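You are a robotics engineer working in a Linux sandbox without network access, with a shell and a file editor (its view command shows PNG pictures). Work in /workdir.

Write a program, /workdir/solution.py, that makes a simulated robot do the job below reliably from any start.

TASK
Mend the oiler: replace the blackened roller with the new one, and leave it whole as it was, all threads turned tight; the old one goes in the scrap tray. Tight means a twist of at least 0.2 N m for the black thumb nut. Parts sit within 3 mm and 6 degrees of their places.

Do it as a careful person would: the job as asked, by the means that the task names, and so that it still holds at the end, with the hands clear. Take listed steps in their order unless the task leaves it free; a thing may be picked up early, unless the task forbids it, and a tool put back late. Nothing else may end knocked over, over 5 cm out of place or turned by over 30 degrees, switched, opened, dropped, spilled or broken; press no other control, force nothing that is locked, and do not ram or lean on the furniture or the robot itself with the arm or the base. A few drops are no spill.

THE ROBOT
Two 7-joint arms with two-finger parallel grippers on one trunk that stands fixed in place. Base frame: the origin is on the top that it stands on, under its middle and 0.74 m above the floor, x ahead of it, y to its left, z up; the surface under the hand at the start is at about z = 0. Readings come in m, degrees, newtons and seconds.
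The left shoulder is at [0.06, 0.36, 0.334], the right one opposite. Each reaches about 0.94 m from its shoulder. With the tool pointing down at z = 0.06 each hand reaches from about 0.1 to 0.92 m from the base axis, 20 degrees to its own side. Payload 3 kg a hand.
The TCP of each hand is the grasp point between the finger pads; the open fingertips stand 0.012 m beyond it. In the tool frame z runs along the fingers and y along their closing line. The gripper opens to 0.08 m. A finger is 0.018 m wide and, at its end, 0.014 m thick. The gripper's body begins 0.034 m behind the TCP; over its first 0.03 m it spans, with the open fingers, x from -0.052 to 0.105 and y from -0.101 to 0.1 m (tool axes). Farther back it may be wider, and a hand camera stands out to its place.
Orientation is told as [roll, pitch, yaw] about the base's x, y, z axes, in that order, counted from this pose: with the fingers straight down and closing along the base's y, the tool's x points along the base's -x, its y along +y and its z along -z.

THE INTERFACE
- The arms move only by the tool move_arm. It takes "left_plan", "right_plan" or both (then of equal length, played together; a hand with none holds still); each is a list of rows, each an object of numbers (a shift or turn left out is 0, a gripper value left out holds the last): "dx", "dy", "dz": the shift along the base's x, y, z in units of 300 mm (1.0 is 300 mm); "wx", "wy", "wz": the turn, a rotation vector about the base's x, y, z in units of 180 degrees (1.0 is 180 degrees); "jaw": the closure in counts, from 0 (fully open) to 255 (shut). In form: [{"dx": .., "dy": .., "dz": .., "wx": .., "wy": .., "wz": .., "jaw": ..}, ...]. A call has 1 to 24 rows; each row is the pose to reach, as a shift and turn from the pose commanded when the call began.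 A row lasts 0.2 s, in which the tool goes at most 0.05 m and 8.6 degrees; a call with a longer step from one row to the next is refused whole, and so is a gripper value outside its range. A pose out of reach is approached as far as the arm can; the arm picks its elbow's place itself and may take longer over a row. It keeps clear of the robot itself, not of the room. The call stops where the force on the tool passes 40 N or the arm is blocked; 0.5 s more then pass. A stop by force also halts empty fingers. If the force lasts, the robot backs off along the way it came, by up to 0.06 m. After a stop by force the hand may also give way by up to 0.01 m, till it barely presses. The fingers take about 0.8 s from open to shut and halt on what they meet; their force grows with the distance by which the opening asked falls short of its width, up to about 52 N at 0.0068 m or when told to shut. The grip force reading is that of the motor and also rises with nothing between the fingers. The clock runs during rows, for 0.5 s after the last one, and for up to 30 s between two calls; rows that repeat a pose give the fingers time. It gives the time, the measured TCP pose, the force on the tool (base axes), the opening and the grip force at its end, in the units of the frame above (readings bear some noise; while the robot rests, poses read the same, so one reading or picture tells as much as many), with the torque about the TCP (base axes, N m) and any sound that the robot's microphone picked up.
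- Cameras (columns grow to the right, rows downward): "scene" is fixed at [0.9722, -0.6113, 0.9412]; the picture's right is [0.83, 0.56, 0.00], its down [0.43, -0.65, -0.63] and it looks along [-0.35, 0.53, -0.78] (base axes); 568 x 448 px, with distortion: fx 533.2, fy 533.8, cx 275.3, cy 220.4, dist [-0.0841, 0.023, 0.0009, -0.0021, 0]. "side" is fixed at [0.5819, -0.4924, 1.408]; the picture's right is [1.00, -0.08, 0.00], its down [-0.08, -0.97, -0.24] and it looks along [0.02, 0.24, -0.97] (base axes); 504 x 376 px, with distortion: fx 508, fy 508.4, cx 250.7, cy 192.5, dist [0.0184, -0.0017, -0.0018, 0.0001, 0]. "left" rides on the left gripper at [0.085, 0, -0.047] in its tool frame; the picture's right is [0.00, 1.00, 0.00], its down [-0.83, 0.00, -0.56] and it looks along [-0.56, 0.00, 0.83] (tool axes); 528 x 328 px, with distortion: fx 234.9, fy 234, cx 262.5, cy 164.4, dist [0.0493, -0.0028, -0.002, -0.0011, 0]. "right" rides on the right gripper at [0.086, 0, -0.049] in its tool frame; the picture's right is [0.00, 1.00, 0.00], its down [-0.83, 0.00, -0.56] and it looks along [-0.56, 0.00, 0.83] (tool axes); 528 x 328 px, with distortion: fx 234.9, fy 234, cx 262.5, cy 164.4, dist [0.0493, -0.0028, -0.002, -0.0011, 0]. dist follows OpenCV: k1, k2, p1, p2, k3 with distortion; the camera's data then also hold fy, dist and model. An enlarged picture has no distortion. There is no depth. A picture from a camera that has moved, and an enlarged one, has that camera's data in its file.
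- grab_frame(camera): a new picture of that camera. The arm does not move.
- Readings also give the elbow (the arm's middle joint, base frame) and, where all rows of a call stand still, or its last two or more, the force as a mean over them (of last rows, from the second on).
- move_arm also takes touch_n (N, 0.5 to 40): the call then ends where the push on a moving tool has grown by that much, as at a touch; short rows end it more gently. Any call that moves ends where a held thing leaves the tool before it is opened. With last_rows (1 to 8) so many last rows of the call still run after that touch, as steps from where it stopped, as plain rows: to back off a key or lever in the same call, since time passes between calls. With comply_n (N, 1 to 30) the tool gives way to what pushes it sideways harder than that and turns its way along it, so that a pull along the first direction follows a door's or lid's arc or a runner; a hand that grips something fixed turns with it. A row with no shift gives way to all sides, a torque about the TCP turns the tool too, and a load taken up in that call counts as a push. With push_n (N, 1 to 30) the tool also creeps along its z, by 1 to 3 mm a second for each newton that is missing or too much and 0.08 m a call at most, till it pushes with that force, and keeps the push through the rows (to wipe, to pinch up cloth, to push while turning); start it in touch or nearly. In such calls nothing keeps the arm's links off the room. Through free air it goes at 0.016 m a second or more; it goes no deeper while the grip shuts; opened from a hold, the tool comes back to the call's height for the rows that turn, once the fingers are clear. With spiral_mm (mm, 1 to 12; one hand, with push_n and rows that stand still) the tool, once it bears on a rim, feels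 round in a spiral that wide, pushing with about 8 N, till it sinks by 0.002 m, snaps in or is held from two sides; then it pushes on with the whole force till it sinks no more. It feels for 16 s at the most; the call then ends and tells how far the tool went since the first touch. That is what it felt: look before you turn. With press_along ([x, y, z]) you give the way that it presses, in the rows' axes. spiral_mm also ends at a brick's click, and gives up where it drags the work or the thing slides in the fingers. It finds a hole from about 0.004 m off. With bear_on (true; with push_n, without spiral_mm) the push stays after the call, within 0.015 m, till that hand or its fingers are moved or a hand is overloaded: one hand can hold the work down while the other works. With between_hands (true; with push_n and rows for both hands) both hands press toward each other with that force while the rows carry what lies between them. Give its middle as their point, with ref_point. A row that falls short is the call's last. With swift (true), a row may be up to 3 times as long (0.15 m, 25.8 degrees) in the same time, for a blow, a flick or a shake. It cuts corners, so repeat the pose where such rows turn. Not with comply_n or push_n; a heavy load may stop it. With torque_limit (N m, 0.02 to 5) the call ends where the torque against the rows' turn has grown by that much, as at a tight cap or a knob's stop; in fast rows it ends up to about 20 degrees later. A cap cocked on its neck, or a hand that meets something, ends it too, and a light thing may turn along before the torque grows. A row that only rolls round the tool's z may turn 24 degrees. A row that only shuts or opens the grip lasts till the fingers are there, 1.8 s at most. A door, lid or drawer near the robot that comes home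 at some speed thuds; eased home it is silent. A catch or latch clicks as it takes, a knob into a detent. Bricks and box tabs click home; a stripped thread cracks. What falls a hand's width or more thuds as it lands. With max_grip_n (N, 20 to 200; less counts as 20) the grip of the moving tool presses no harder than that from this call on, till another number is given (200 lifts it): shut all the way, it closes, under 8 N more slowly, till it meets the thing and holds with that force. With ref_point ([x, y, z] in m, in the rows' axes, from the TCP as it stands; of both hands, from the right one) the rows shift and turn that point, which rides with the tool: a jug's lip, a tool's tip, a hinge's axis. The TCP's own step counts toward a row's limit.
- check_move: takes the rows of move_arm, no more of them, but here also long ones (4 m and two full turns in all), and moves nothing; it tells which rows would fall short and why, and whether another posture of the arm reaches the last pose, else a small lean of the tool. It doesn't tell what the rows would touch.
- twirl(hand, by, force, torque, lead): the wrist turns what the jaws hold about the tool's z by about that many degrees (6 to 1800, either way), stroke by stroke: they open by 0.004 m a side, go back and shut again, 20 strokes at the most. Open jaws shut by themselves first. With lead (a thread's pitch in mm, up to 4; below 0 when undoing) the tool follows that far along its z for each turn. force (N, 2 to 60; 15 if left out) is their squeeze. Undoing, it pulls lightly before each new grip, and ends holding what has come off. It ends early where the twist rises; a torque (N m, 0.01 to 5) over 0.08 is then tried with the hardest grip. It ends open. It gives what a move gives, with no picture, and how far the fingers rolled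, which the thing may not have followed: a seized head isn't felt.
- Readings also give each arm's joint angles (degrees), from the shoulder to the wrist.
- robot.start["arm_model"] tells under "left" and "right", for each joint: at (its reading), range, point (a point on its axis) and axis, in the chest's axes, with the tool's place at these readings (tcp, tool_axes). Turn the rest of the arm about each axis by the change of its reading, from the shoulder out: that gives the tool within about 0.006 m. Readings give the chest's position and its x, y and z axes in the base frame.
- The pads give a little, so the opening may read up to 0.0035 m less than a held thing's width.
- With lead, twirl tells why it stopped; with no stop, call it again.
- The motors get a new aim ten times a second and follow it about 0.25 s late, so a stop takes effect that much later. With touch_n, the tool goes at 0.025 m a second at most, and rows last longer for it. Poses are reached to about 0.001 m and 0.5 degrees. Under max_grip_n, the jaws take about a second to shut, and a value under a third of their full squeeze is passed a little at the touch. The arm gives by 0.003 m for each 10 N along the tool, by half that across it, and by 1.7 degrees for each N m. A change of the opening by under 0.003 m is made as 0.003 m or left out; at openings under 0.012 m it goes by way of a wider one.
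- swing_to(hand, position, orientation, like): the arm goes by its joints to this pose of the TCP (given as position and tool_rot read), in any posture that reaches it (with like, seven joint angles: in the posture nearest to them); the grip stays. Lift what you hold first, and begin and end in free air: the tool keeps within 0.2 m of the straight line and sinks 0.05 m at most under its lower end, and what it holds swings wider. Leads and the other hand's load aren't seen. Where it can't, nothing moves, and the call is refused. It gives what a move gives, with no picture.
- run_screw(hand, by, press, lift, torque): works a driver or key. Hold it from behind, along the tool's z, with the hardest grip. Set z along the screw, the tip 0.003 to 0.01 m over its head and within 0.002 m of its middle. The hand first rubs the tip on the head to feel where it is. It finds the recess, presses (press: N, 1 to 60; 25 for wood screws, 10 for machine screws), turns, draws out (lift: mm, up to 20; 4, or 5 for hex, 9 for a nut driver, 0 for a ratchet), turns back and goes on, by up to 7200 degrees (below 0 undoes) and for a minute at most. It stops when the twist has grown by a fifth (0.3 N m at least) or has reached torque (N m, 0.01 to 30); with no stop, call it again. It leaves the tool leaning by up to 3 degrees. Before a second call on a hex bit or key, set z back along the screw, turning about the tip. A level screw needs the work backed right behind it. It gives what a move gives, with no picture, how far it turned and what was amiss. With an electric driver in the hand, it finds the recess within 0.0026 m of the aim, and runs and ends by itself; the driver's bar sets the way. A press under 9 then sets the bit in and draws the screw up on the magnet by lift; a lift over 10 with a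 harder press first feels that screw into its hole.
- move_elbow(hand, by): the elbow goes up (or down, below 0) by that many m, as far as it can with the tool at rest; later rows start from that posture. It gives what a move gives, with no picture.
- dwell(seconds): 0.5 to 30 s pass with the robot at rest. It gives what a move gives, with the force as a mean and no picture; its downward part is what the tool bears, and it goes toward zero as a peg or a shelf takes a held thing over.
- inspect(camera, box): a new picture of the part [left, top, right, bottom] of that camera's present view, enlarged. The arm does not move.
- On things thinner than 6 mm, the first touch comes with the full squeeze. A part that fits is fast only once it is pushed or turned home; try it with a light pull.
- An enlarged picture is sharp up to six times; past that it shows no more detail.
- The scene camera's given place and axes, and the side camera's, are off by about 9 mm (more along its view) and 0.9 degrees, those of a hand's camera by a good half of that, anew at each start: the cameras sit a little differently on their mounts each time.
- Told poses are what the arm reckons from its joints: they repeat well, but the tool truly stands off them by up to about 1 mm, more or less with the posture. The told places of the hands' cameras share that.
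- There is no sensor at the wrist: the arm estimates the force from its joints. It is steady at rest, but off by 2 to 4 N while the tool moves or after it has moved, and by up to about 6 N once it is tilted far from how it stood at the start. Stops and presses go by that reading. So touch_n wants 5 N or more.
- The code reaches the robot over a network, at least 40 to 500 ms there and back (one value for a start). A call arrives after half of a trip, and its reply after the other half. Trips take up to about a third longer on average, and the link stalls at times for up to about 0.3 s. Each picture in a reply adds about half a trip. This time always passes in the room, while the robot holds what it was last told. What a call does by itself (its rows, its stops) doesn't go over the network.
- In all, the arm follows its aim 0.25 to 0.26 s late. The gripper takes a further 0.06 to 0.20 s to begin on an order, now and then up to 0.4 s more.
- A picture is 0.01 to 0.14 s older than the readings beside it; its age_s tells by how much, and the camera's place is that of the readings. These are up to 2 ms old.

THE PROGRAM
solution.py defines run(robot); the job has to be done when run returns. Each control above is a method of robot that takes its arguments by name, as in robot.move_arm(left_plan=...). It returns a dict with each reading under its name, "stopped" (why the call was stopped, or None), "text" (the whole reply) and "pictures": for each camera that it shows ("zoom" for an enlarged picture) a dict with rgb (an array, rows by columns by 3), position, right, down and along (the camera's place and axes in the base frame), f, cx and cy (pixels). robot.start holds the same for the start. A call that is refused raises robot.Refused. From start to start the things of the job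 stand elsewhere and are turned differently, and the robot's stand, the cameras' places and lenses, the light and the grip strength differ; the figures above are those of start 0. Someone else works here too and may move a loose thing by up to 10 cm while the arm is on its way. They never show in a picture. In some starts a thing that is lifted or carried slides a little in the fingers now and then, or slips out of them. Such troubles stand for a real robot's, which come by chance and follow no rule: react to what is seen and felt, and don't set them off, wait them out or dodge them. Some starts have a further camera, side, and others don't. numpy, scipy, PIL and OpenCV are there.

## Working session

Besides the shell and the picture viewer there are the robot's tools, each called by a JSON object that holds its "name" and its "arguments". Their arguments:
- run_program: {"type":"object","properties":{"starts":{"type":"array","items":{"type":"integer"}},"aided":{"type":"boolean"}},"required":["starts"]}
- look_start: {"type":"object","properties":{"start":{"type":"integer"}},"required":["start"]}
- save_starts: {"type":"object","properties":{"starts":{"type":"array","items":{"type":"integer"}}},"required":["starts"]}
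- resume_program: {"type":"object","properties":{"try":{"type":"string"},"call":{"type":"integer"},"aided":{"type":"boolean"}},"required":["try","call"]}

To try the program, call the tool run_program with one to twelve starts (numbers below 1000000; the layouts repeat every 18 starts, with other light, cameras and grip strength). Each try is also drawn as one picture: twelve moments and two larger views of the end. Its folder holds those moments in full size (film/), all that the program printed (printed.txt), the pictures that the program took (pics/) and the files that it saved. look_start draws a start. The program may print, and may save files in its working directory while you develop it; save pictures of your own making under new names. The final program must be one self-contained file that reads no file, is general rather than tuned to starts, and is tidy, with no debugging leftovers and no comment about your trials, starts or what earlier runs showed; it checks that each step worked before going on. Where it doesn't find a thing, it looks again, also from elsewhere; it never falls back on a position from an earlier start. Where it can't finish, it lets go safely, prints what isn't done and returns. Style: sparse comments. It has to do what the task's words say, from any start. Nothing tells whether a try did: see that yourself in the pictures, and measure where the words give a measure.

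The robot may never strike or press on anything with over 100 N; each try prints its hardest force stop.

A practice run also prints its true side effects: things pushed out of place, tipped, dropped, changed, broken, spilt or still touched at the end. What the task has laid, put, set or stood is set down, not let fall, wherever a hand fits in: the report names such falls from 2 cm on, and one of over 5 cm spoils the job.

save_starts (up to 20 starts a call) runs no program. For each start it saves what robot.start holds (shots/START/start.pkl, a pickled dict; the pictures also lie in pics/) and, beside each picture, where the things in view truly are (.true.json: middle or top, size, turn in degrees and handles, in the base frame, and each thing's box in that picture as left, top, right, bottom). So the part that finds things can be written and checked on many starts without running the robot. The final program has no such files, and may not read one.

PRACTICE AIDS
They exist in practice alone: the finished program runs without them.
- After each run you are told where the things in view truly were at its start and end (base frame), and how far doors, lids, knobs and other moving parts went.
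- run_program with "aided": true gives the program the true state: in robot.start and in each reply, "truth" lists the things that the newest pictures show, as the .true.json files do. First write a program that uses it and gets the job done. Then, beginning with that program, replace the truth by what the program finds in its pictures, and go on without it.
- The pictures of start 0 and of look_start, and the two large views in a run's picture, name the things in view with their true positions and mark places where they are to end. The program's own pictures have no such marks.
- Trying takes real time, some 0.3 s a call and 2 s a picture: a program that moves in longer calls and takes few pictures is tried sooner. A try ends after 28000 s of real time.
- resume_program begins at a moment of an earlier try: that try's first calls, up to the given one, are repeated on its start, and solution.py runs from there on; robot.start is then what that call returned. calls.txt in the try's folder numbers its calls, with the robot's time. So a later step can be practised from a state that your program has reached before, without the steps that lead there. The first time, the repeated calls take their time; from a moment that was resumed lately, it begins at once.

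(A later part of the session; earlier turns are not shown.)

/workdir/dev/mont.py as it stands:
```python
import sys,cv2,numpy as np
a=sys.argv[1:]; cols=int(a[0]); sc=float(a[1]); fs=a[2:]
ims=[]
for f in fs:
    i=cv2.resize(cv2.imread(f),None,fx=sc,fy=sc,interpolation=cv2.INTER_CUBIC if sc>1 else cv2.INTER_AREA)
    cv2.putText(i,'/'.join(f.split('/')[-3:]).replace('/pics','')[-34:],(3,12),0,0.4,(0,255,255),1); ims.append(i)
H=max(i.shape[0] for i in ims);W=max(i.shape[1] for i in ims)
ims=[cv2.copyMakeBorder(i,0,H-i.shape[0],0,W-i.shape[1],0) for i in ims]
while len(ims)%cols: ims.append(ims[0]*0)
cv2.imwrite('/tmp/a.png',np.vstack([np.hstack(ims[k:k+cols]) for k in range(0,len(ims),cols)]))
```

{"name": "run_program", "arguments": {"starts": [9,10,11,12,13,14,15,16,17,19,21], "aided": true}}

```text
start 9: the program ran to its end; ended at 43 s after 42 calls; force stops 0; side effects: none; picture: runs/010_start9/film.png
truly, at the start (base frame, m): new roller middle [0.575, -0.063, 0.015], turned 143.0 degrees; yellow upper roller middle [0.5, -0.145, 0.06], turned 0.0 degrees; red wick bar middle [0.5, -0.145, 0.082], turned 0.0 degrees; oiler bridge middle [0.5, -0.145, 0.115], turned 0.0 degrees; black thumb nut middle [0.443, -0.163, 0.107], turned 0.0 degrees; black thumb nut middle [0.557, -0.127, 0.107], turned 0.0 degrees; blackened roller middle [0.5, -0.145, 0.03], turned 0.0 degrees; scrap tray top [0.765, -0.03, 0.004], turned 0.0 degrees; oiler leaflet middle [0.518, 0.227, 0.133], turned 11.0 degrees; scrap tray middle [0.765, -0.03, 0.015], turned 0.0 degrees; grey parts tray middle [0.235, -0.075, 0.008], turned 0.0 degrees
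truly, at the end (base frame, m): new roller middle [0.575, -0.063, 0.015], turned 143.0 degrees; yellow upper roller middle [0.5, -0.145, 0.06], turned 0.0 degrees; red wick bar middle [0.5, -0.145, 0.082], turned 0.0 degrees; oiler bridge middle [0.5, -0.145, 0.115], turned 0.0 degrees; black thumb nut middle [0.443, -0.163, 0.107], turned 0.0 degrees; black thumb nut middle [0.557, -0.127, 0.107], turned 0.0 degrees; blackened roller middle [0.5, -0.145, 0.03], turned 0.0 degrees; scrap tray top [0.765, -0.03, 0.004], turned 0.0 degrees; scrap tray middle [0.765, -0.03, 0.015], turned 0.0 degrees; wooden roller rest middle [0.74, -0.16, 0.016], turned 0.0 degrees; oiler leaflet middle [0.518, 0.227, 0.133], turned 11.0 degrees

start 10: the program ran to its end; ended at 56 s after 58 calls; force stops 0; side effects: none; picture: runs/010_start10/film.png
truly, at the start (base frame, m): new roller middle [0.608, -0.248, 0.015], turned -175.0 degrees; yellow upper roller middle [0.5, -0.145, 0.06], turned 0.0 degrees; red wick bar middle [0.5, -0.145, 0.082], turned 0.0 degrees; oiler bridge middle [0.5, -0.145, 0.115], turned 0.0 degrees; black thumb nut middle [0.443, -0.163, 0.107], turned 0.0 degrees; black thumb nut middle [0.557, -0.127, 0.107], turned 0.0 degrees; blackened roller middle [0.5, -0.145, 0.03], turned 0.0 degrees; scrap tray top [0.765, -0.03, 0.004], turned 0.0 degrees; oiler leaflet middle [0.422, 0.22, 0.133], turned 14.0 degrees; wooden roller rest middle [0.74, -0.16, 0.016], turned 0.0 degrees
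truly, at the end (base frame, m): new roller middle [0.608, -0.247, 0.015], turned -175.0 degrees; yellow upper roller middle [0.5, -0.145, 0.06], turned 0.0 degrees; red wick bar middle [0.5, -0.145, 0.082], turned 0.0 degrees; oiler bridge middle [0.5, -0.145, 0.115], turned 0.0 degrees; black thumb nut middle [0.443, -0.163, 0.107], turned 0.0 degrees; black thumb nut middle [0.557, -0.127, 0.107], turned 0.0 degrees; blackened roller middle [0.5, -0.145, 0.03], turned 0.0 degrees; scrap tray top [0.765, -0.03, 0.004], turned 0.0 degrees; scrap tray middle [0.765, -0.03, 0.015], turned 0.0 degrees; wooden roller rest middle [0.74, -0.16, 0.016], turned 0.0 degrees; oiler leaflet middle [0.422, 0.22, 0.133], turned 14.0 degrees

start 11: the program ran to its end; ended at 59 s after 56 calls; force stops 0; side effects: none; picture: runs/010_start11/film.png
truly, at the start (base frame, m): new roller middle [0.727, -0.219, 0.015], turned 24.0 degrees; yellow upper roller middle [0.45, -0.145, 0.06], turned 0.0 degrees; red wick bar middle [0.45, -0.145, 0.082], turned 0.0 degrees; oiler bridge middle [0.45, -0.145, 0.115], turned 0.0 degrees; black thumb nut middle [0.393, -0.163, 0.107], turned 0.0 degrees; black thumb nut middle [0.507, -0.127, 0.107], turned 0.0 degrees; blackened roller middle [0.45, -0.145, 0.03], turned 0.0 degrees; scrap tray top [0.715, -0.03, 0.004], turned 0.0 degrees; oiler leaflet middle [0.333, 0.175, 0.133], turned 2.0 degrees; scrap tray middle [0.715, -0.03, 0.015], turned 0.0 degrees; wooden roller rest middle [0.722, -0.153, 0.016], turned -3.0 degrees
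truly, at the end (base frame, m): new roller middle [0.725, -0.219, 0.015], turned 24.0 degrees; yellow upper roller middle [0.45, -0.145, 0.06], turned 0.0 degrees; red wick bar middle [0.45, -0.145, 0.082], turned 0.0 degrees; oiler bridge middle [0.45, -0.145, 0.115], turned 0.0 degrees; black thumb nut middle [0.393, -0.163, 0.107], turned 0.0 degrees; black thumb nut middle [0.507, -0.127, 0.107], turned 0.0 degrees; blackened roller middle [0.45, -0.145, 0.03], turned 0.0 degrees; scrap tray top [0.715, -0.03, 0.004], turned 0.0 degrees; scrap tray middle [0.715, -0.03, 0.015], turned 0.0 degrees; wooden roller rest middle [0.722, -0.153, 0.016], turned -3.0 degrees; oiler leaflet middle [0.333, 0.175, 0.133], turned 2.0 degrees

start 12: the program ran to its end; ended at 66 s after 58 calls; force stops 1, the hardest at 40 N; side effects: none; picture: runs/010_start12/film.png
truly, at the start (base frame, m): new roller middle [0.818, -0.334, 0.015], turned -119.0 degrees; yellow upper roller middle [0.6, -0.145, 0.06], turned 0.0 degrees; oiler bridge middle [0.6, -0.145, 0.115], turned 0.0 degrees; black thumb nut middle [0.543, -0.163, 0.107], turned 0.0 degrees; black thumb nut middle [0.657, -0.127, 0.107], turned 0.0 degrees; blackened roller middle [0.6, -0.145, 0.03], turned 0.0 degrees; scrap tray top [0.865, -0.03, 0.004], turned 0.0 degrees; oiler leaflet middle [0.672, 0.222, 0.133], turned -20.0 degrees; grey parts tray middle [0.335, -0.075, 0.008], turned 0.0 degrees
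truly, at the end (base frame, m): new roller middle [0.817, -0.335, 0.015], turned -119.0 degrees; yellow upper roller middle [0.6, -0.145, 0.06], turned 0.0 degrees; oiler bridge middle [0.6, -0.145, 0.115], turned 0.0 degrees; black thumb nut middle [0.543, -0.163, 0.107], turned 0.0 degrees; black thumb nut middle [0.657, -0.127, 0.107], turned 0.0 degrees; blackened roller middle [0.6, -0.145, 0.03], turned 0.0 degrees; scrap tray top [0.865, -0.03, 0.004], turned 0.0 degrees; scrap tray middle [0.865, -0.03, 0.015], turned 0.0 degrees; wooden roller rest middle [0.741, -0.294, 0.016], turned 14.0 degrees; oiler leaflet middle [0.672, 0.222, 0.133], turned -20.0 degrees; grey parts tray middle [0.335, -0.075, 0.008], turned 0.0 degrees

start 13: the program ran to its end; ended at 47 s after 42 calls; force stops 0; side effects: none; picture: runs/010_start13/film.png
truly, at the start (base frame, m): new roller middle [0.632, -0.064, 0.015], turned 31.0 degrees; yellow upper roller middle [0.6, -0.145, 0.06], turned 0.0 degrees; red wick bar middle [0.6, -0.145, 0.082], turned 0.0 degrees; oiler bridge middle [0.6, -0.145, 0.115], turned 0.0 degrees; black thumb nut middle [0.543, -0.163, 0.107], turned 0.0 degrees; black thumb nut middle [0.657, -0.127, 0.107], turned 0.0 degrees; blackened roller middle [0.6, -0.145, 0.03], turned 0.0 degrees; scrap tray top [0.865, -0.03, 0.004], turned 0.0 degrees; oiler leaflet middle [0.674, 0.2, 0.133], turned -1.0 degrees
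truly, at the end (base frame, m): new roller middle [0.632, -0.064, 0.015], turned 31.0 degrees; yellow upper roller middle [0.6, -0.145, 0.06], turned 0.0 degrees; red wick bar middle [0.6, -0.145, 0.082], turned 0.0 degrees; oiler bridge middle [0.6, -0.145, 0.115], turned 0.0 degrees; black thumb nut middle [0.543, -0.163, 0.107], turned 0.0 degrees; black thumb nut middle [0.657, -0.127, 0.107], turned 0.0 degrees; blackened roller middle [0.6, -0.145, 0.03], turned 0.0 degrees; scrap tray top [0.865, -0.03, 0.004], turned 0.0 degrees; wooden roller rest middle [0.84, -0.16, 0.016], turned 0.0 degrees; scrap tray middle [0.865, -0.03, 0.015], turned 0.0 degrees; oiler leaflet middle [0.674, 0.2, 0.133], turned -1.0 degrees; grey parts tray middle [0.335, -0.075, 0.008], turned 0.0 degrees

start 14: the program ran to its end; ended at 54 s after 58 calls; force stops 0; side effects: none; picture: runs/010_start14/film.png
truly, at the start (base frame, m): new roller middle [0.578, 0.226, 0.015], turned -126.0 degrees; yellow upper roller middle [0.495, 0.15, 0.06], turned 90.0 degrees; red wick bar middle [0.495, 0.15, 0.082], turned 90.0 degrees; oiler bridge middle [0.495, 0.15, 0.115], turned 90.0 degrees; black thumb nut middle [0.513, 0.093, 0.107], turned 90.0 degrees; black thumb nut middle [0.477, 0.207, 0.107], turned 90.0 degrees; blackened roller middle [0.495, 0.15, 0.03], turned 90.0 degrees; scrap tray top [0.38, 0.415, 0.004], turned 90.0 degrees; scrap tray middle [0.38, 0.415, 0.015], turned 90.0 degrees; wooden roller rest middle [0.51, 0.39, 0.016], turned 90.0 degrees; grey parts tray middle [0.425, -0.115, 0.008], turned 90.0 degrees
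truly, at the end (base frame, m): new roller middle [0.578, 0.225, 0.015], turned -126.0 degrees; yellow upper roller middle [0.495, 0.15, 0.06], turned 90.0 degrees; red wick bar middle [0.495, 0.15, 0.082], turned 90.0 degrees; oiler bridge middle [0.495, 0.15, 0.115], turned 90.0 degrees; black thumb nut middle [0.513, 0.093, 0.107], turned 90.0 degrees; black thumb nut middle [0.477, 0.207, 0.107], turned 90.0 degrees; blackened roller middle [0.495, 0.15, 0.03], turned 90.0 degrees; scrap tray top [0.38, 0.415, 0.004], turned 90.0 degrees; scrap tray middle [0.38, 0.415, 0.015], turned 90.0 degrees; wooden roller rest middle [0.51, 0.39, 0.016], turned 90.0 degrees

start 15: the program ran to its end; ended at 65 s after 58 calls; force stops 0; side effects: none; picture: runs/010_start15/film.png
truly, at the start (base frame, m): new roller middle [0.619, -0.24, 0.015], turned -37.0 degrees; yellow upper roller middle [0.6, -0.145, 0.06], turned 0.0 degrees; red wick bar middle [0.6, -0.145, 0.082], turned 0.0 degrees; oiler bridge middle [0.6, -0.145, 0.115], turned 0.0 degrees; black thumb nut middle [0.543, -0.163, 0.107], turned 0.0 degrees; black thumb nut middle [0.657, -0.127, 0.107], turned 0.0 degrees; blackened roller middle [0.6, -0.145, 0.03], turned 0.0 degrees; scrap tray top [0.798, -0.058, 0.004], turned -175.0 degrees; oiler leaflet middle [0.657, 0.238, 0.133], turned 4.0 degrees; grey parts tray middle [0.335, -0.075, 0.008], turned 0.0 degrees; scrap tray middle [0.798, -0.058, 0.015], turned -175.0 degrees
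truly, at the end (base frame, m): new roller middle [0.619, -0.24, 0.015], turned -37.0 degrees; yellow upper roller middle [0.6, -0.145, 0.06], turned 0.0 degrees; oiler bridge middle [0.6, -0.145, 0.115], turned 0.0 degrees; black thumb nut middle [0.543, -0.163, 0.107], turned 0.0 degrees; black thumb nut middle [0.657, -0.127, 0.107], turned 0.0 degrees; blackened roller middle [0.6, -0.145, 0.03], turned 0.0 degrees; scrap tray top [0.798, -0.058, 0.004], turned -175.0 degrees; scrap tray middle [0.798, -0.058, 0.015], turned -175.0 degrees; wooden roller rest middle [0.84, -0.16, 0.016], turned 0.0 degrees; oiler leaflet middle [0.657, 0.238, 0.133], turned 4.0 degrees; grey parts tray middle [0.335, -0.075, 0.008], turned 0.0 degrees

start 16: the program ran to its end; ended at 55 s after 58 calls; force stops 0; side effects: none; picture: runs/010_start16/film.png
truly, at the start (base frame, m): new roller middle [0.606, -0.243, 0.015], turned -17.0 degrees; yellow upper roller middle [0.5, -0.145, 0.06], turned 0.0 degrees; oiler bridge middle [0.5, -0.145, 0.115], turned 0.0 degrees; black thumb nut middle [0.443, -0.163, 0.107], turned 0.0 degrees; black thumb nut middle [0.557, -0.127, 0.107], turned 0.0 degrees; blackened roller middle [0.5, -0.145, 0.03], turned 0.0 degrees; scrap tray top [0.765, -0.03, 0.004], turned 0.0 degrees; oiler leaflet middle [0.517, 0.198, 0.133], turned -8.0 degrees; scrap tray middle [0.765, -0.03, 0.015], turned 0.0 degrees
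truly, at the end (base frame, m): new roller middle [0.606, -0.243, 0.015], turned -17.0 degrees; yellow upper roller middle [0.5, -0.145, 0.06], turned 0.0 degrees; oiler bridge middle [0.5, -0.145, 0.115], turned 0.0 degrees; black thumb nut middle [0.443, -0.163, 0.107], turned 0.0 degrees; black thumb nut middle [0.557, -0.127, 0.107], turned 0.0 degrees; blackened roller middle [0.5, -0.145, 0.03], turned 0.0 degrees; scrap tray top [0.765, -0.03, 0.004], turned 0.0 degrees; scrap tray middle [0.765, -0.03, 0.015], turned 0.0 degrees; wooden roller rest middle [0.74, -0.16, 0.016], turned 0.0 degrees; oiler leaflet middle [0.517, 0.198, 0.133], turned -8.0 degrees

start 17: the program ran to its end; ended at 57 s after 58 calls; force stops 0; side effects: none; picture: runs/010_start17/film.png
truly, at the start (base frame, m): new roller middle [0.774, -0.366, 0.015], turned -148.0 degrees; yellow upper roller middle [0.5, -0.145, 0.06], turned 0.0 degrees; oiler bridge middle [0.5, -0.145, 0.115], turned 0.0 degrees; black thumb nut middle [0.443, -0.163, 0.107], turned 0.0 degrees; black thumb nut middle [0.557, -0.127, 0.107], turned 0.0 degrees; blackened roller middle [0.5, -0.145, 0.03], turned 0.0 degrees; scrap tray top [0.765, -0.03, 0.004], turned 0.0 degrees; oiler leaflet middle [0.487, 0.228, 0.133], turned -17.0 degrees; scrap tray middle [0.765, -0.03, 0.015], turned 0.0 degrees; wooden roller rest middle [0.722, -0.216, 0.016], turned -3.0 degrees
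truly, at the end (base frame, m): new roller middle [0.773, -0.364, 0.015], turned -148.0 degrees; yellow upper roller middle [0.5, -0.145, 0.06], turned 0.0 degrees; oiler bridge middle [0.5, -0.145, 0.115], turned 0.0 degrees; black thumb nut middle [0.443, -0.163, 0.107], turned 0.0 degrees; black thumb nut middle [0.557, -0.127, 0.107], turned 0.0 degrees; blackened roller middle [0.5, -0.145, 0.03], turned 0.0 degrees; scrap tray top [0.765, -0.03, 0.004], turned 0.0 degrees; scrap tray middle [0.765, -0.03, 0.015], turned 0.0 degrees; wooden roller rest middle [0.722, -0.216, 0.016], turned -3.0 degrees; oiler leaflet middle [0.487, 0.228, 0.133], turned -17.0 degrees

start 19: the program ran to its end; ended at 75 s after 58 calls; force stops 1, the hardest at 40 N; side effects: none; picture: runs/010_start19/film.png
truly, at the start (base frame, m): new roller middle [0.371, 0.229, 0.015], turned -165.0 degrees; yellow upper roller middle [0.6, 0.145, 0.06], turned 180.0 degrees; oiler bridge middle [0.6, 0.145, 0.115], turned 180.0 degrees; black thumb nut middle [0.657, 0.163, 0.107], turned 180.0 degrees; black thumb nut middle [0.543, 0.127, 0.107], turned 180.0 degrees; blackened roller middle [0.6, 0.145, 0.03], turned 180.0 degrees; scrap tray top [0.335, 0.03, 0.004], turned 180.0 degrees; oiler leaflet middle [0.517, -0.231, 0.133], turned 174.0 degrees; scrap tray middle [0.335, 0.03, 0.015], turned 180.0 degrees; wooden roller rest middle [0.36, 0.16, 0.016], turned 180.0 degrees
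truly, at the end (base frame, m): new roller middle [0.371, 0.229, 0.015], turned -165.0 degrees; yellow upper roller middle [0.6, 0.145, 0.06], turned 180.0 degrees; red wick bar middle [0.6, 0.145, 0.082], turned 180.0 degrees; oiler bridge middle [0.6, 0.145, 0.115], turned 180.0 degrees; black thumb nut middle [0.657, 0.163, 0.107], turned 180.0 degrees; black thumb nut middle [0.543, 0.127, 0.107], turned 180.0 degrees; blackened roller middle [0.6, 0.145, 0.03], turned 180.0 degrees; scrap tray top [0.335, 0.03, 0.004], turned 180.0 degrees; scrap tray middle [0.335, 0.03, 0.015], turned 180.0 degrees; wooden roller rest middle [0.36, 0.16, 0.016], turned 180.0 degrees; oiler leaflet middle [0.517, -0.231, 0.133], turned 174.0 degrees

start 21: the program ran to its end; ended at 67 s after 56 calls; force stops 0; side effects: none; picture: runs/010_start21/film.png
truly, at the start (base frame, m): new roller middle [0.351, 0.293, 0.015], turned 75.0 degrees; yellow upper roller middle [0.6, 0.145, 0.06], turned -180.0 degrees; red wick bar middle [0.6, 0.145, 0.082], turned -180.0 degrees; oiler bridge middle [0.6, 0.145, 0.115], turned 180.0 degrees; black thumb nut middle [0.657, 0.163, 0.107], turned -180.0 degrees; black thumb nut middle [0.543, 0.127, 0.107], turned -180.0 degrees; blackened roller middle [0.6, 0.145, 0.03], turned -180.0 degrees; scrap tray top [0.419, 0.05, 0.004], turned -178.0 degrees; oiler leaflet middle [0.608, -0.196, 0.133], turned 170.0 degrees; wooden roller rest middle [0.447, 0.318, 0.016], turned -150.0 degrees; scrap tray middle [0.419, 0.05, 0.015], turned -178.0 degrees
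truly, at the end (base frame, m): new roller middle [0.35, 0.293, 0.015], turned 75.0 degrees; yellow upper roller middle [0.6, 0.145, 0.06], turned -180.0 degrees; red wick bar middle [0.6, 0.145, 0.082], turned -180.0 degrees; oiler bridge middle [0.6, 0.145, 0.115], turned 180.0 degrees; black thumb nut middle [0.657, 0.163, 0.107], turned -180.0 degrees; black thumb nut middle [0.543, 0.127, 0.107], turned -180.0 degrees; blackened roller middle [0.6, 0.145, 0.03], turned -180.0 degrees; scrap tray top [0.419, 0.05, 0.004], turned -178.0 degrees; scrap tray middle [0.419, 0.05, 0.015], turned -178.0 degrees; oiler leaflet middle [0.608, -0.196, 0.133], turned 170.0 degrees; wooden roller rest middle [0.444, 0.318, 0.016], turned -151.0 degrees
```

```bash
cd /workdir; for s in 12 19; do cut -c1-190 runs/010_start$s/log.txt | tail -10; done; grep -h '^held\|^grip' runs/010_*/log.txt | sed -E 's/\[[-0-9., ]*\] (0\.[0-9]+ \[)/\1/' | grep held3 | cut -c1-90; python3 dev/mont.py 3 1 $(ls runs/010_start12/pics/*right.png | tail -15 | head -12)
```

```text
roller 37.9 [0.3, 47.3, 2.4, 68.2, -1.9, 64.6, -58.3] 0.08 [('new roller', [0.818, -0.334, 0.015], -119.0, 0), ('scrap tray', [0.865, -0.03, 0.015], 0.0, 0)]
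off -0.008000000000000028 0.11576507038281147
roller2 41.0 [-0.2, 50.9, 2.4, 71.0, -2.1, 58.2, -58.6] 0.0419 [('new roller', [0.818, -0.334, 0.015], -119.0, 0), ('scrap tray', [0.865, -0.03, 0.015], 0.0, 0)]
down 45.0 [0.8149, -0.3413, 0.0178] [0.1, 0.0, 61.0] F [0.5, 0.3, 0.3] T [-0.03, 0.12, -0.03] op 0.0419 0.1 stop  []
grip 46.3 [0.8149, -0.3413, 0.018] [0.0, 0.0, 61.0] F [0.8, 0.8, 0.4] T [-0.09, 0.11, 0.0] op 0.0291 47.0 stop  []
held 48.2 [0.8, 46.3, 1.0, 69.9, -0.8, 63.8, -59.2] 0.0288 [('new roller', [0.818, -0.335, 0.187], -119.0, 0), ('scrap tray', [0.865, -0.03, 0.015], 0.0, 0)]
held2 50.9 [12.8, 14.6, 6.2, 122.1, -2.2, 43.5, -40.6] 0.0288 [('new roller', [0.603, -0.169, 0.187], -119.0, 0), ('scrap tray', [0.865, -0.03, 0.015], 0.0, 0)]
held3 53.6 [0.2, 46.4, 1.8, 69.9, -1.4, 63.8, -58.9] 0.0288 [('new roller', [0.817, -0.335, 0.187], -119.0, 0), ('scrap tray', [0.865, -0.03, 0.015], 0.0, 0)]
after 60.2 [-0.4, 46.4, 2.8, 69.9, -2.2, 63.8, -58.5] 0.0419 [('new roller', [0.817, -0.335, 0.015], -119.0, 0), ('scrap tray', [0.865, -0.03, 0.015], 0.0, 0)]
tray 65.3 [22.0, 36.7, 0.4, 81.9, -0.2, 61.3, 0.1] 0.08 [('new roller', [0.817, -0.335, 0.015], -119.0, 0), ('scrap tray', [0.865, -0.03, 0.015], 0.0, 0)]
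roller 43.5 [26.9, -22.6, -4.8, 166.3, -3.1, 36.2, 40.1] 0.0799 [('new roller', [0.371, 0.229, 0.015], -165.0, 0), ('scrap tray', [0.335, 0.03, 0.015], 180.0, 0)]
off -0.008000000000000028 0.11186772731138844
roller2 47.2 [27.5, -11.3, -4.3, 168.7, -2.2, 22.5, 40.3] 0.042 [('new roller', [0.371, 0.229, 0.015], -165.0, 0), ('scrap tray', [0.335, 0.03, 0.015], 180.0, 0)]
down 51.6 [0.3633, 0.2269, 0.0177] [0.0, -0.1, 15.0] F [-1.5, 1.3, -0.4] T [-0.42, -0.11, -0.08] op 0.042 0.1 stop  []
grip 53.1 [0.363, 0.227, 0.0178] [0.0, -0.1, 15.0] F [-1.4, 1.5, -0.5] T [-0.33, -0.06, -0.12] op 0.0288 45.6 stop  []
held 55.2 [27.9, -24.1, -5.0, 167.3, -3.4, 36.7, 41.0] 0.0288 [('new roller', [0.371, 0.229, 0.188], -165.0, 0), ('scrap tray', [0.335, 0.03, 0.015], 180.0, 0)]
held2 58.3 [25.5, 14.6, -6.7, 122.2, 2.5, 43.3, 32.2] 0.0288 [('new roller', [0.608, 0.177, 0.187], -165.0, 0), ('scrap tray', [0.335, 0.03, 0.015], 180.0, 0)]
held3 61.2 [28.7, -23.9, -5.9, 167.3, -4.0, 36.6, 41.5] 0.0288 [('new roller', [0.371, 0.229, 0.187], -165.0, 0), ('scrap tray', [0.335, 0.03, 0.015], 180.0, 0)]
after 68.5 [30.4, -24.0, -7.9, 167.3, -5.3, 36.6, 42.5] 0.042 [('new roller', [0.371, 0.229, 0.015], -165.0, 0), ('scrap tray', [0.335, 0.03, 0.015], 180.0, 0)]
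tray 73.9 [56.2, -10.2, -6.0, 148.7, -1.4, 41.6, 1.0] 0.0799 [('new roller', [0.371, 0.229, 0.015], -165.0, 0), ('scrap tray', [0.335, 0.03, 0.015], 180.0, 0)]
held3 45.0 0.029 [('new roller', [0.608, -0.247, 0.187], -175.0, 1), ('scrap tray', [0.765
held3 51.4 0.0 [('new roller', [0.725, -0.219, 0.015], 24.0, 5), ('scrap tray', [0.715, -0
held3 53.6 0.0288 [('new roller', [0.817, -0.335, 0.187], -119.0, 0), ('scrap tray', [0.86
held3 43.0 0.0288 [('new roller', [0.577, 0.226, 0.187], -126.0, 0), ('scrap tray', [0.38,
held3 53.0 0.0289 [('new roller', [0.62, -0.24, 0.187], -37.0, 0), ('scrap tray', [0.798, 
held3 44.1 0.029 [('new roller', [0.606, -0.243, 0.187], -17.0, 0), ('scrap tray', [0.765,
held3 47.2 0.0288 [('new roller', [0.773, -0.365, 0.187], -148.0, 144), ('scrap tray', [0.
held3 61.2 0.0288 [('new roller', [0.371, 0.229, 0.187], -165.0, 0), ('scrap tray', [0.335
held3 57.9 0.0 [('new roller', [0.35, 0.293, 0.015], 75.0, 2), ('scrap tray', [0.419, 0.05
```

View /tmp/a.png

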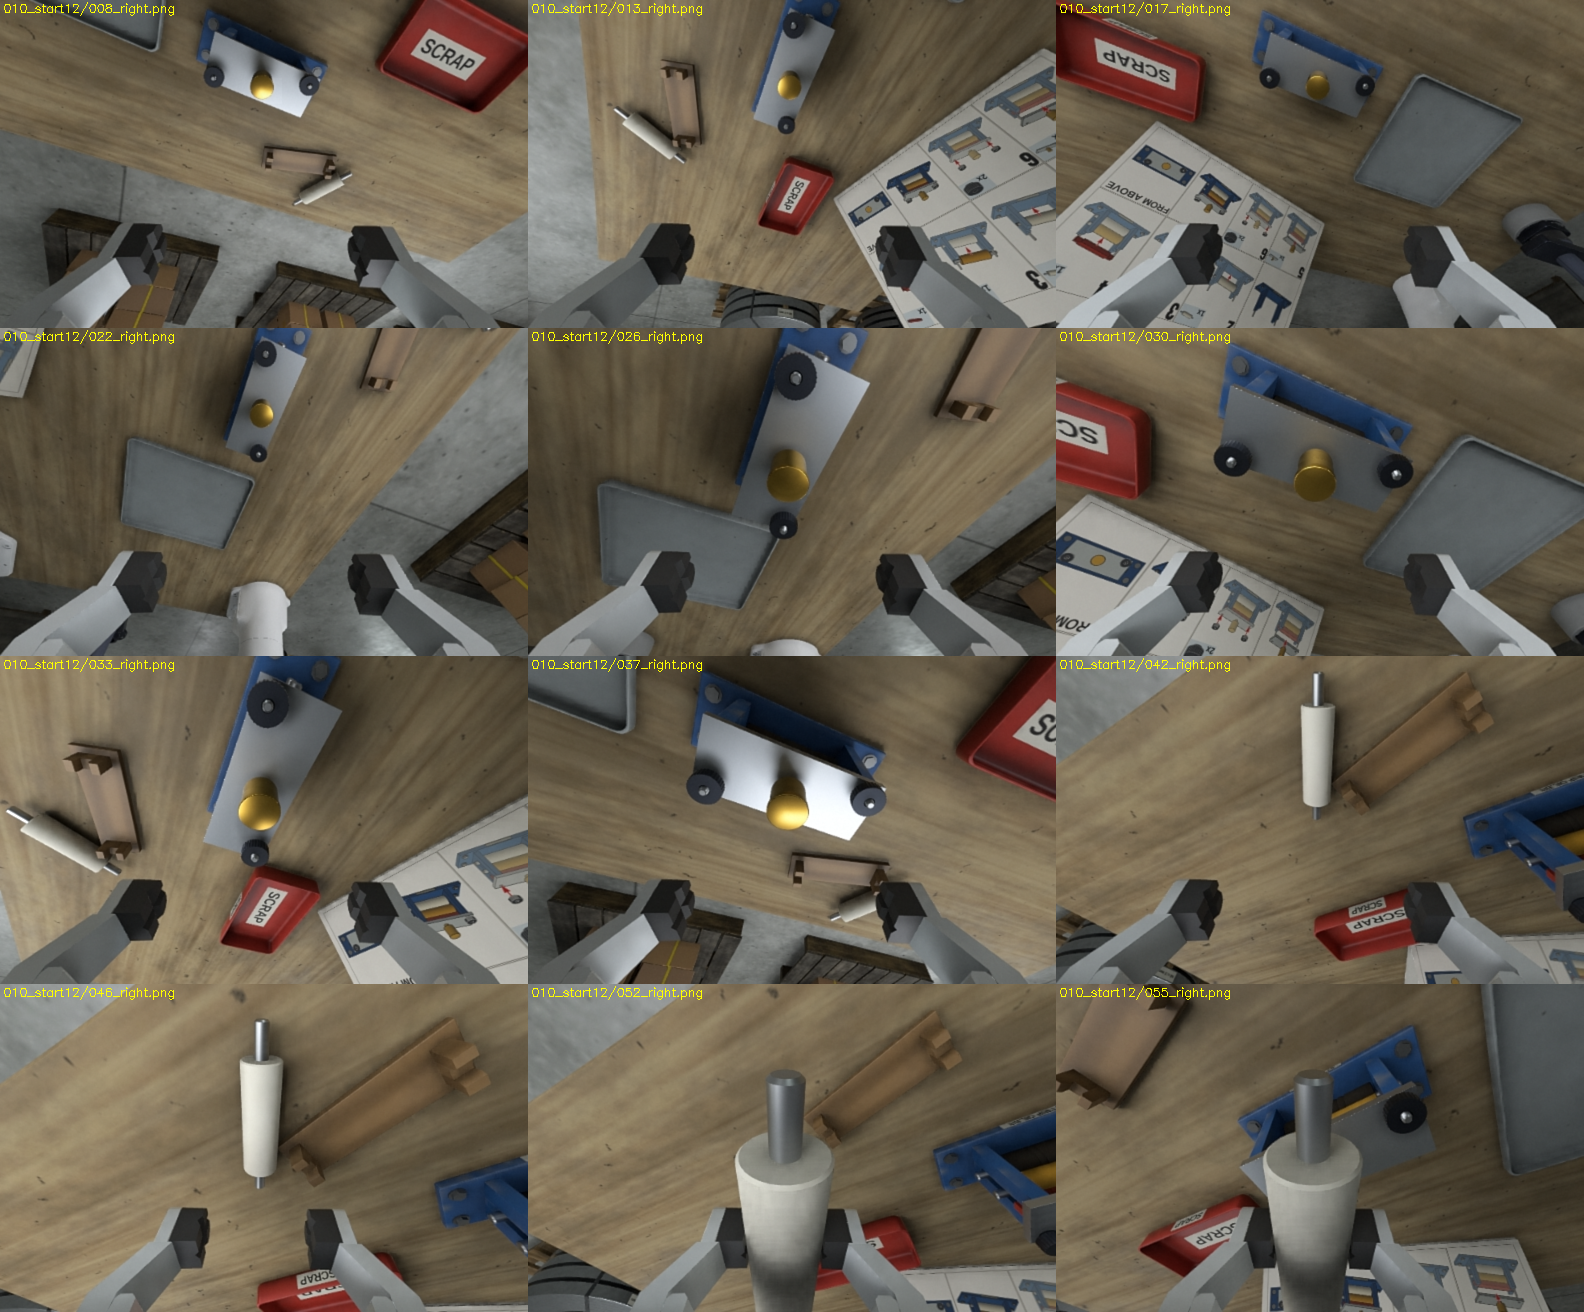

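```bash
cd /workdir; for s in 11 21; do grep '^down\|^grip\|^off' runs/010_start$s/log.txt| cut -c1-230; done; for s in 12 19 17; do awk '{printf "%s:%.1f:%s ", $1,$2-p,substr($4,1,4); p=$2}' runs/010_start$s/calls.txt; echo; done; head -3 runs/010_start12/log.txt | cut -c1-100; cat runs/010_start12/printed.txt; python3 dev/mont.py 3 1 $(for s in 11 21; do ls runs/010_start$s/pics/*{right,left}.png | sort| tail -6 | head -1; done) runs/010_start12/film/{01,02}*.png runs/010_start19/film/{01,02}*.png
```

```text
off -0.008000000000000028 0.1225442655445767
down 43.6 [0.7197, -0.2224, 0.0172] [0.2, 0.1, 24.0] F [-0.8, 0.3, 0.6] T [-0.04, -0.05, 0.14] op 0.042 0.0 stop  []
grip 44.7 [0.7197, -0.2224, 0.0173] [0.2, 0.0, 24.0] F [0.3, 0.4, 0.5] T [-0.03, 0.09, 0.17] op 0.029 42.0 stop  []
off -0.008000000000000028 0.11306678497050528
down 48.6 [0.3538, 0.3002, 0.0446] [0.1, 0.1, -104.9] F [0.0, -1.5, 1.2] T [-0.06, -0.11, 0.11] op 0.0419 0.0 stop stopped in row 5 (left hand): the force on the tool changed by as much as w []
grip 50.0 [0.3534, 0.3007, 0.0447] [0.1, 0.1, -104.9] F [0.0, -1.6, 0.2] T [0.05, 0.01, 0.07] op 0.0 37.6 stop  []
1:1.1:move 2:2.7:move 3:1.1:move 4:2.2:move 5:1.3:move 6:1.2:move 7:0.2:grab 8:0.3:insp 9:1.7:move 10:1.2:move 11:0.2:grab 12:0.3:insp 13:1.7:move 14:1.1:move 15:0.2:grab 16:0.4:insp 17:1.6:move 18:1.1:move 19:0.2:grab 20:0.4:insp 21:1.6:move 22:1.1:move 23:0.2:grab 24:1.7:move 25:1.1:move 26:0.2:grab 27:1.7:move 28:1.1:move 29:0.2:grab 30:1.7:move 31:1.1:move 32:0.2:grab 33:2.1:move 34:1.1:move 35:2.6:move 36:0.2:grab 37:0.3:insp 38:1.2:move 39:1.4:move 40:0.2:grab 41:1.2:move 42:2.6:move 43:1.3:move 44:1.9:move 45:0.3:grab 46:2.4:move 47:0.2:grab 48:2.5:move 49:0.2:grab 50:1.8:move 51:1.6:move 52:1.1:move 53:1.9:move 54:0.3:grab 55:1.4:move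 56:1.1:move 57:2.3:move 58:0.2:grab 
1:1.3:move 2:3.6:move 3:1.0:move 4:2.8:move 5:2.2:move 6:1.3:move 7:0.4:grab 8:0.5:insp 9:1.8:move 10:1.2:move 11:0.4:grab 12:0.4:insp 13:1.8:move 14:1.3:move 15:0.3:grab 16:0.4:insp 17:1.8:move 18:1.3:move 19:0.3:grab 20:0.5:insp 21:1.8:move 22:1.3:move 23:0.3:grab 24:1.9:move 25:1.2:move 26:0.3:grab 27:1.8:move 28:1.3:move 29:0.4:grab 30:1.8:move 31:1.2:move 32:0.3:grab 33:1.6:move 34:1.3:move 35:2.4:move 36:0.4:grab 37:0.5:insp 38:1.4:move 39:1.4:move 40:0.4:grab 41:1.4:move 42:2.6:move 43:1.5:move 44:2.1:move 45:0.4:grab 46:2.7:move 47:0.3:grab 48:2.6:move 49:0.3:grab 50:1.8:move 51:1.7:move 52:1.3:move 53:2.2:move 54:0.3:grab 55:1.6:move 56:1.3:move 57:2.2:move 58:0.4:grab 
1:1.2:move 2:2.9:move 3:0.9:move 4:2.6:move 5:1.9:move 6:1.0:move 7:0.0:grab 8:0.1:insp 9:1.4:move 10:1.0:move 11:0.1:grab 12:0.1:insp 13:1.4:move 14:0.9:move 15:0.2:grab 16:0.1:insp 17:1.4:move 18:0.9:move 19:0.1:grab 20:0.1:insp 21:1.4:move 22:1.0:move 23:0.1:grab 24:1.3:move 25:1.0:move 26:0.0:grab 27:1.5:move 28:0.9:move 29:0.1:grab 30:1.3:move 31:1.0:move 32:0.1:grab 33:1.6:move 34:0.9:move 35:2.6:move 36:0.0:grab 37:0.1:insp 38:1.0:move 39:1.2:move 40:0.0:grab 41:1.0:move 42:2.4:move 43:1.2:move 44:1.8:move 45:0.0:grab 46:2.6:move 47:0.0:grab 48:2.8:move 49:0.0:grab 50:1.4:move 51:1.5:move 52:1.0:move 53:1.8:move 54:0.0:grab 55:0.8:move 56:1.0:move 57:2.7:move 58:0.0:grab 
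high0 9.6 [8.3, 4.8, 13.8, 108.5, -1.3, 66.8, 90.9] 0.08 [('new roller', [0.818, -0.334, 0.015], -11
high1 13.0 [5.7, 4.9, 16.5, 108.5, -1.3, 66.9, 1.0] 0.08 [('new roller', [0.818, -0.334, 0.015], -11
high2 16.3 [3.0, 5.1, 19.3, 108.3, -1.9, 67.1, -88.3] 0.08 [('new roller', [0.818, -0.334, 0.015], -
```

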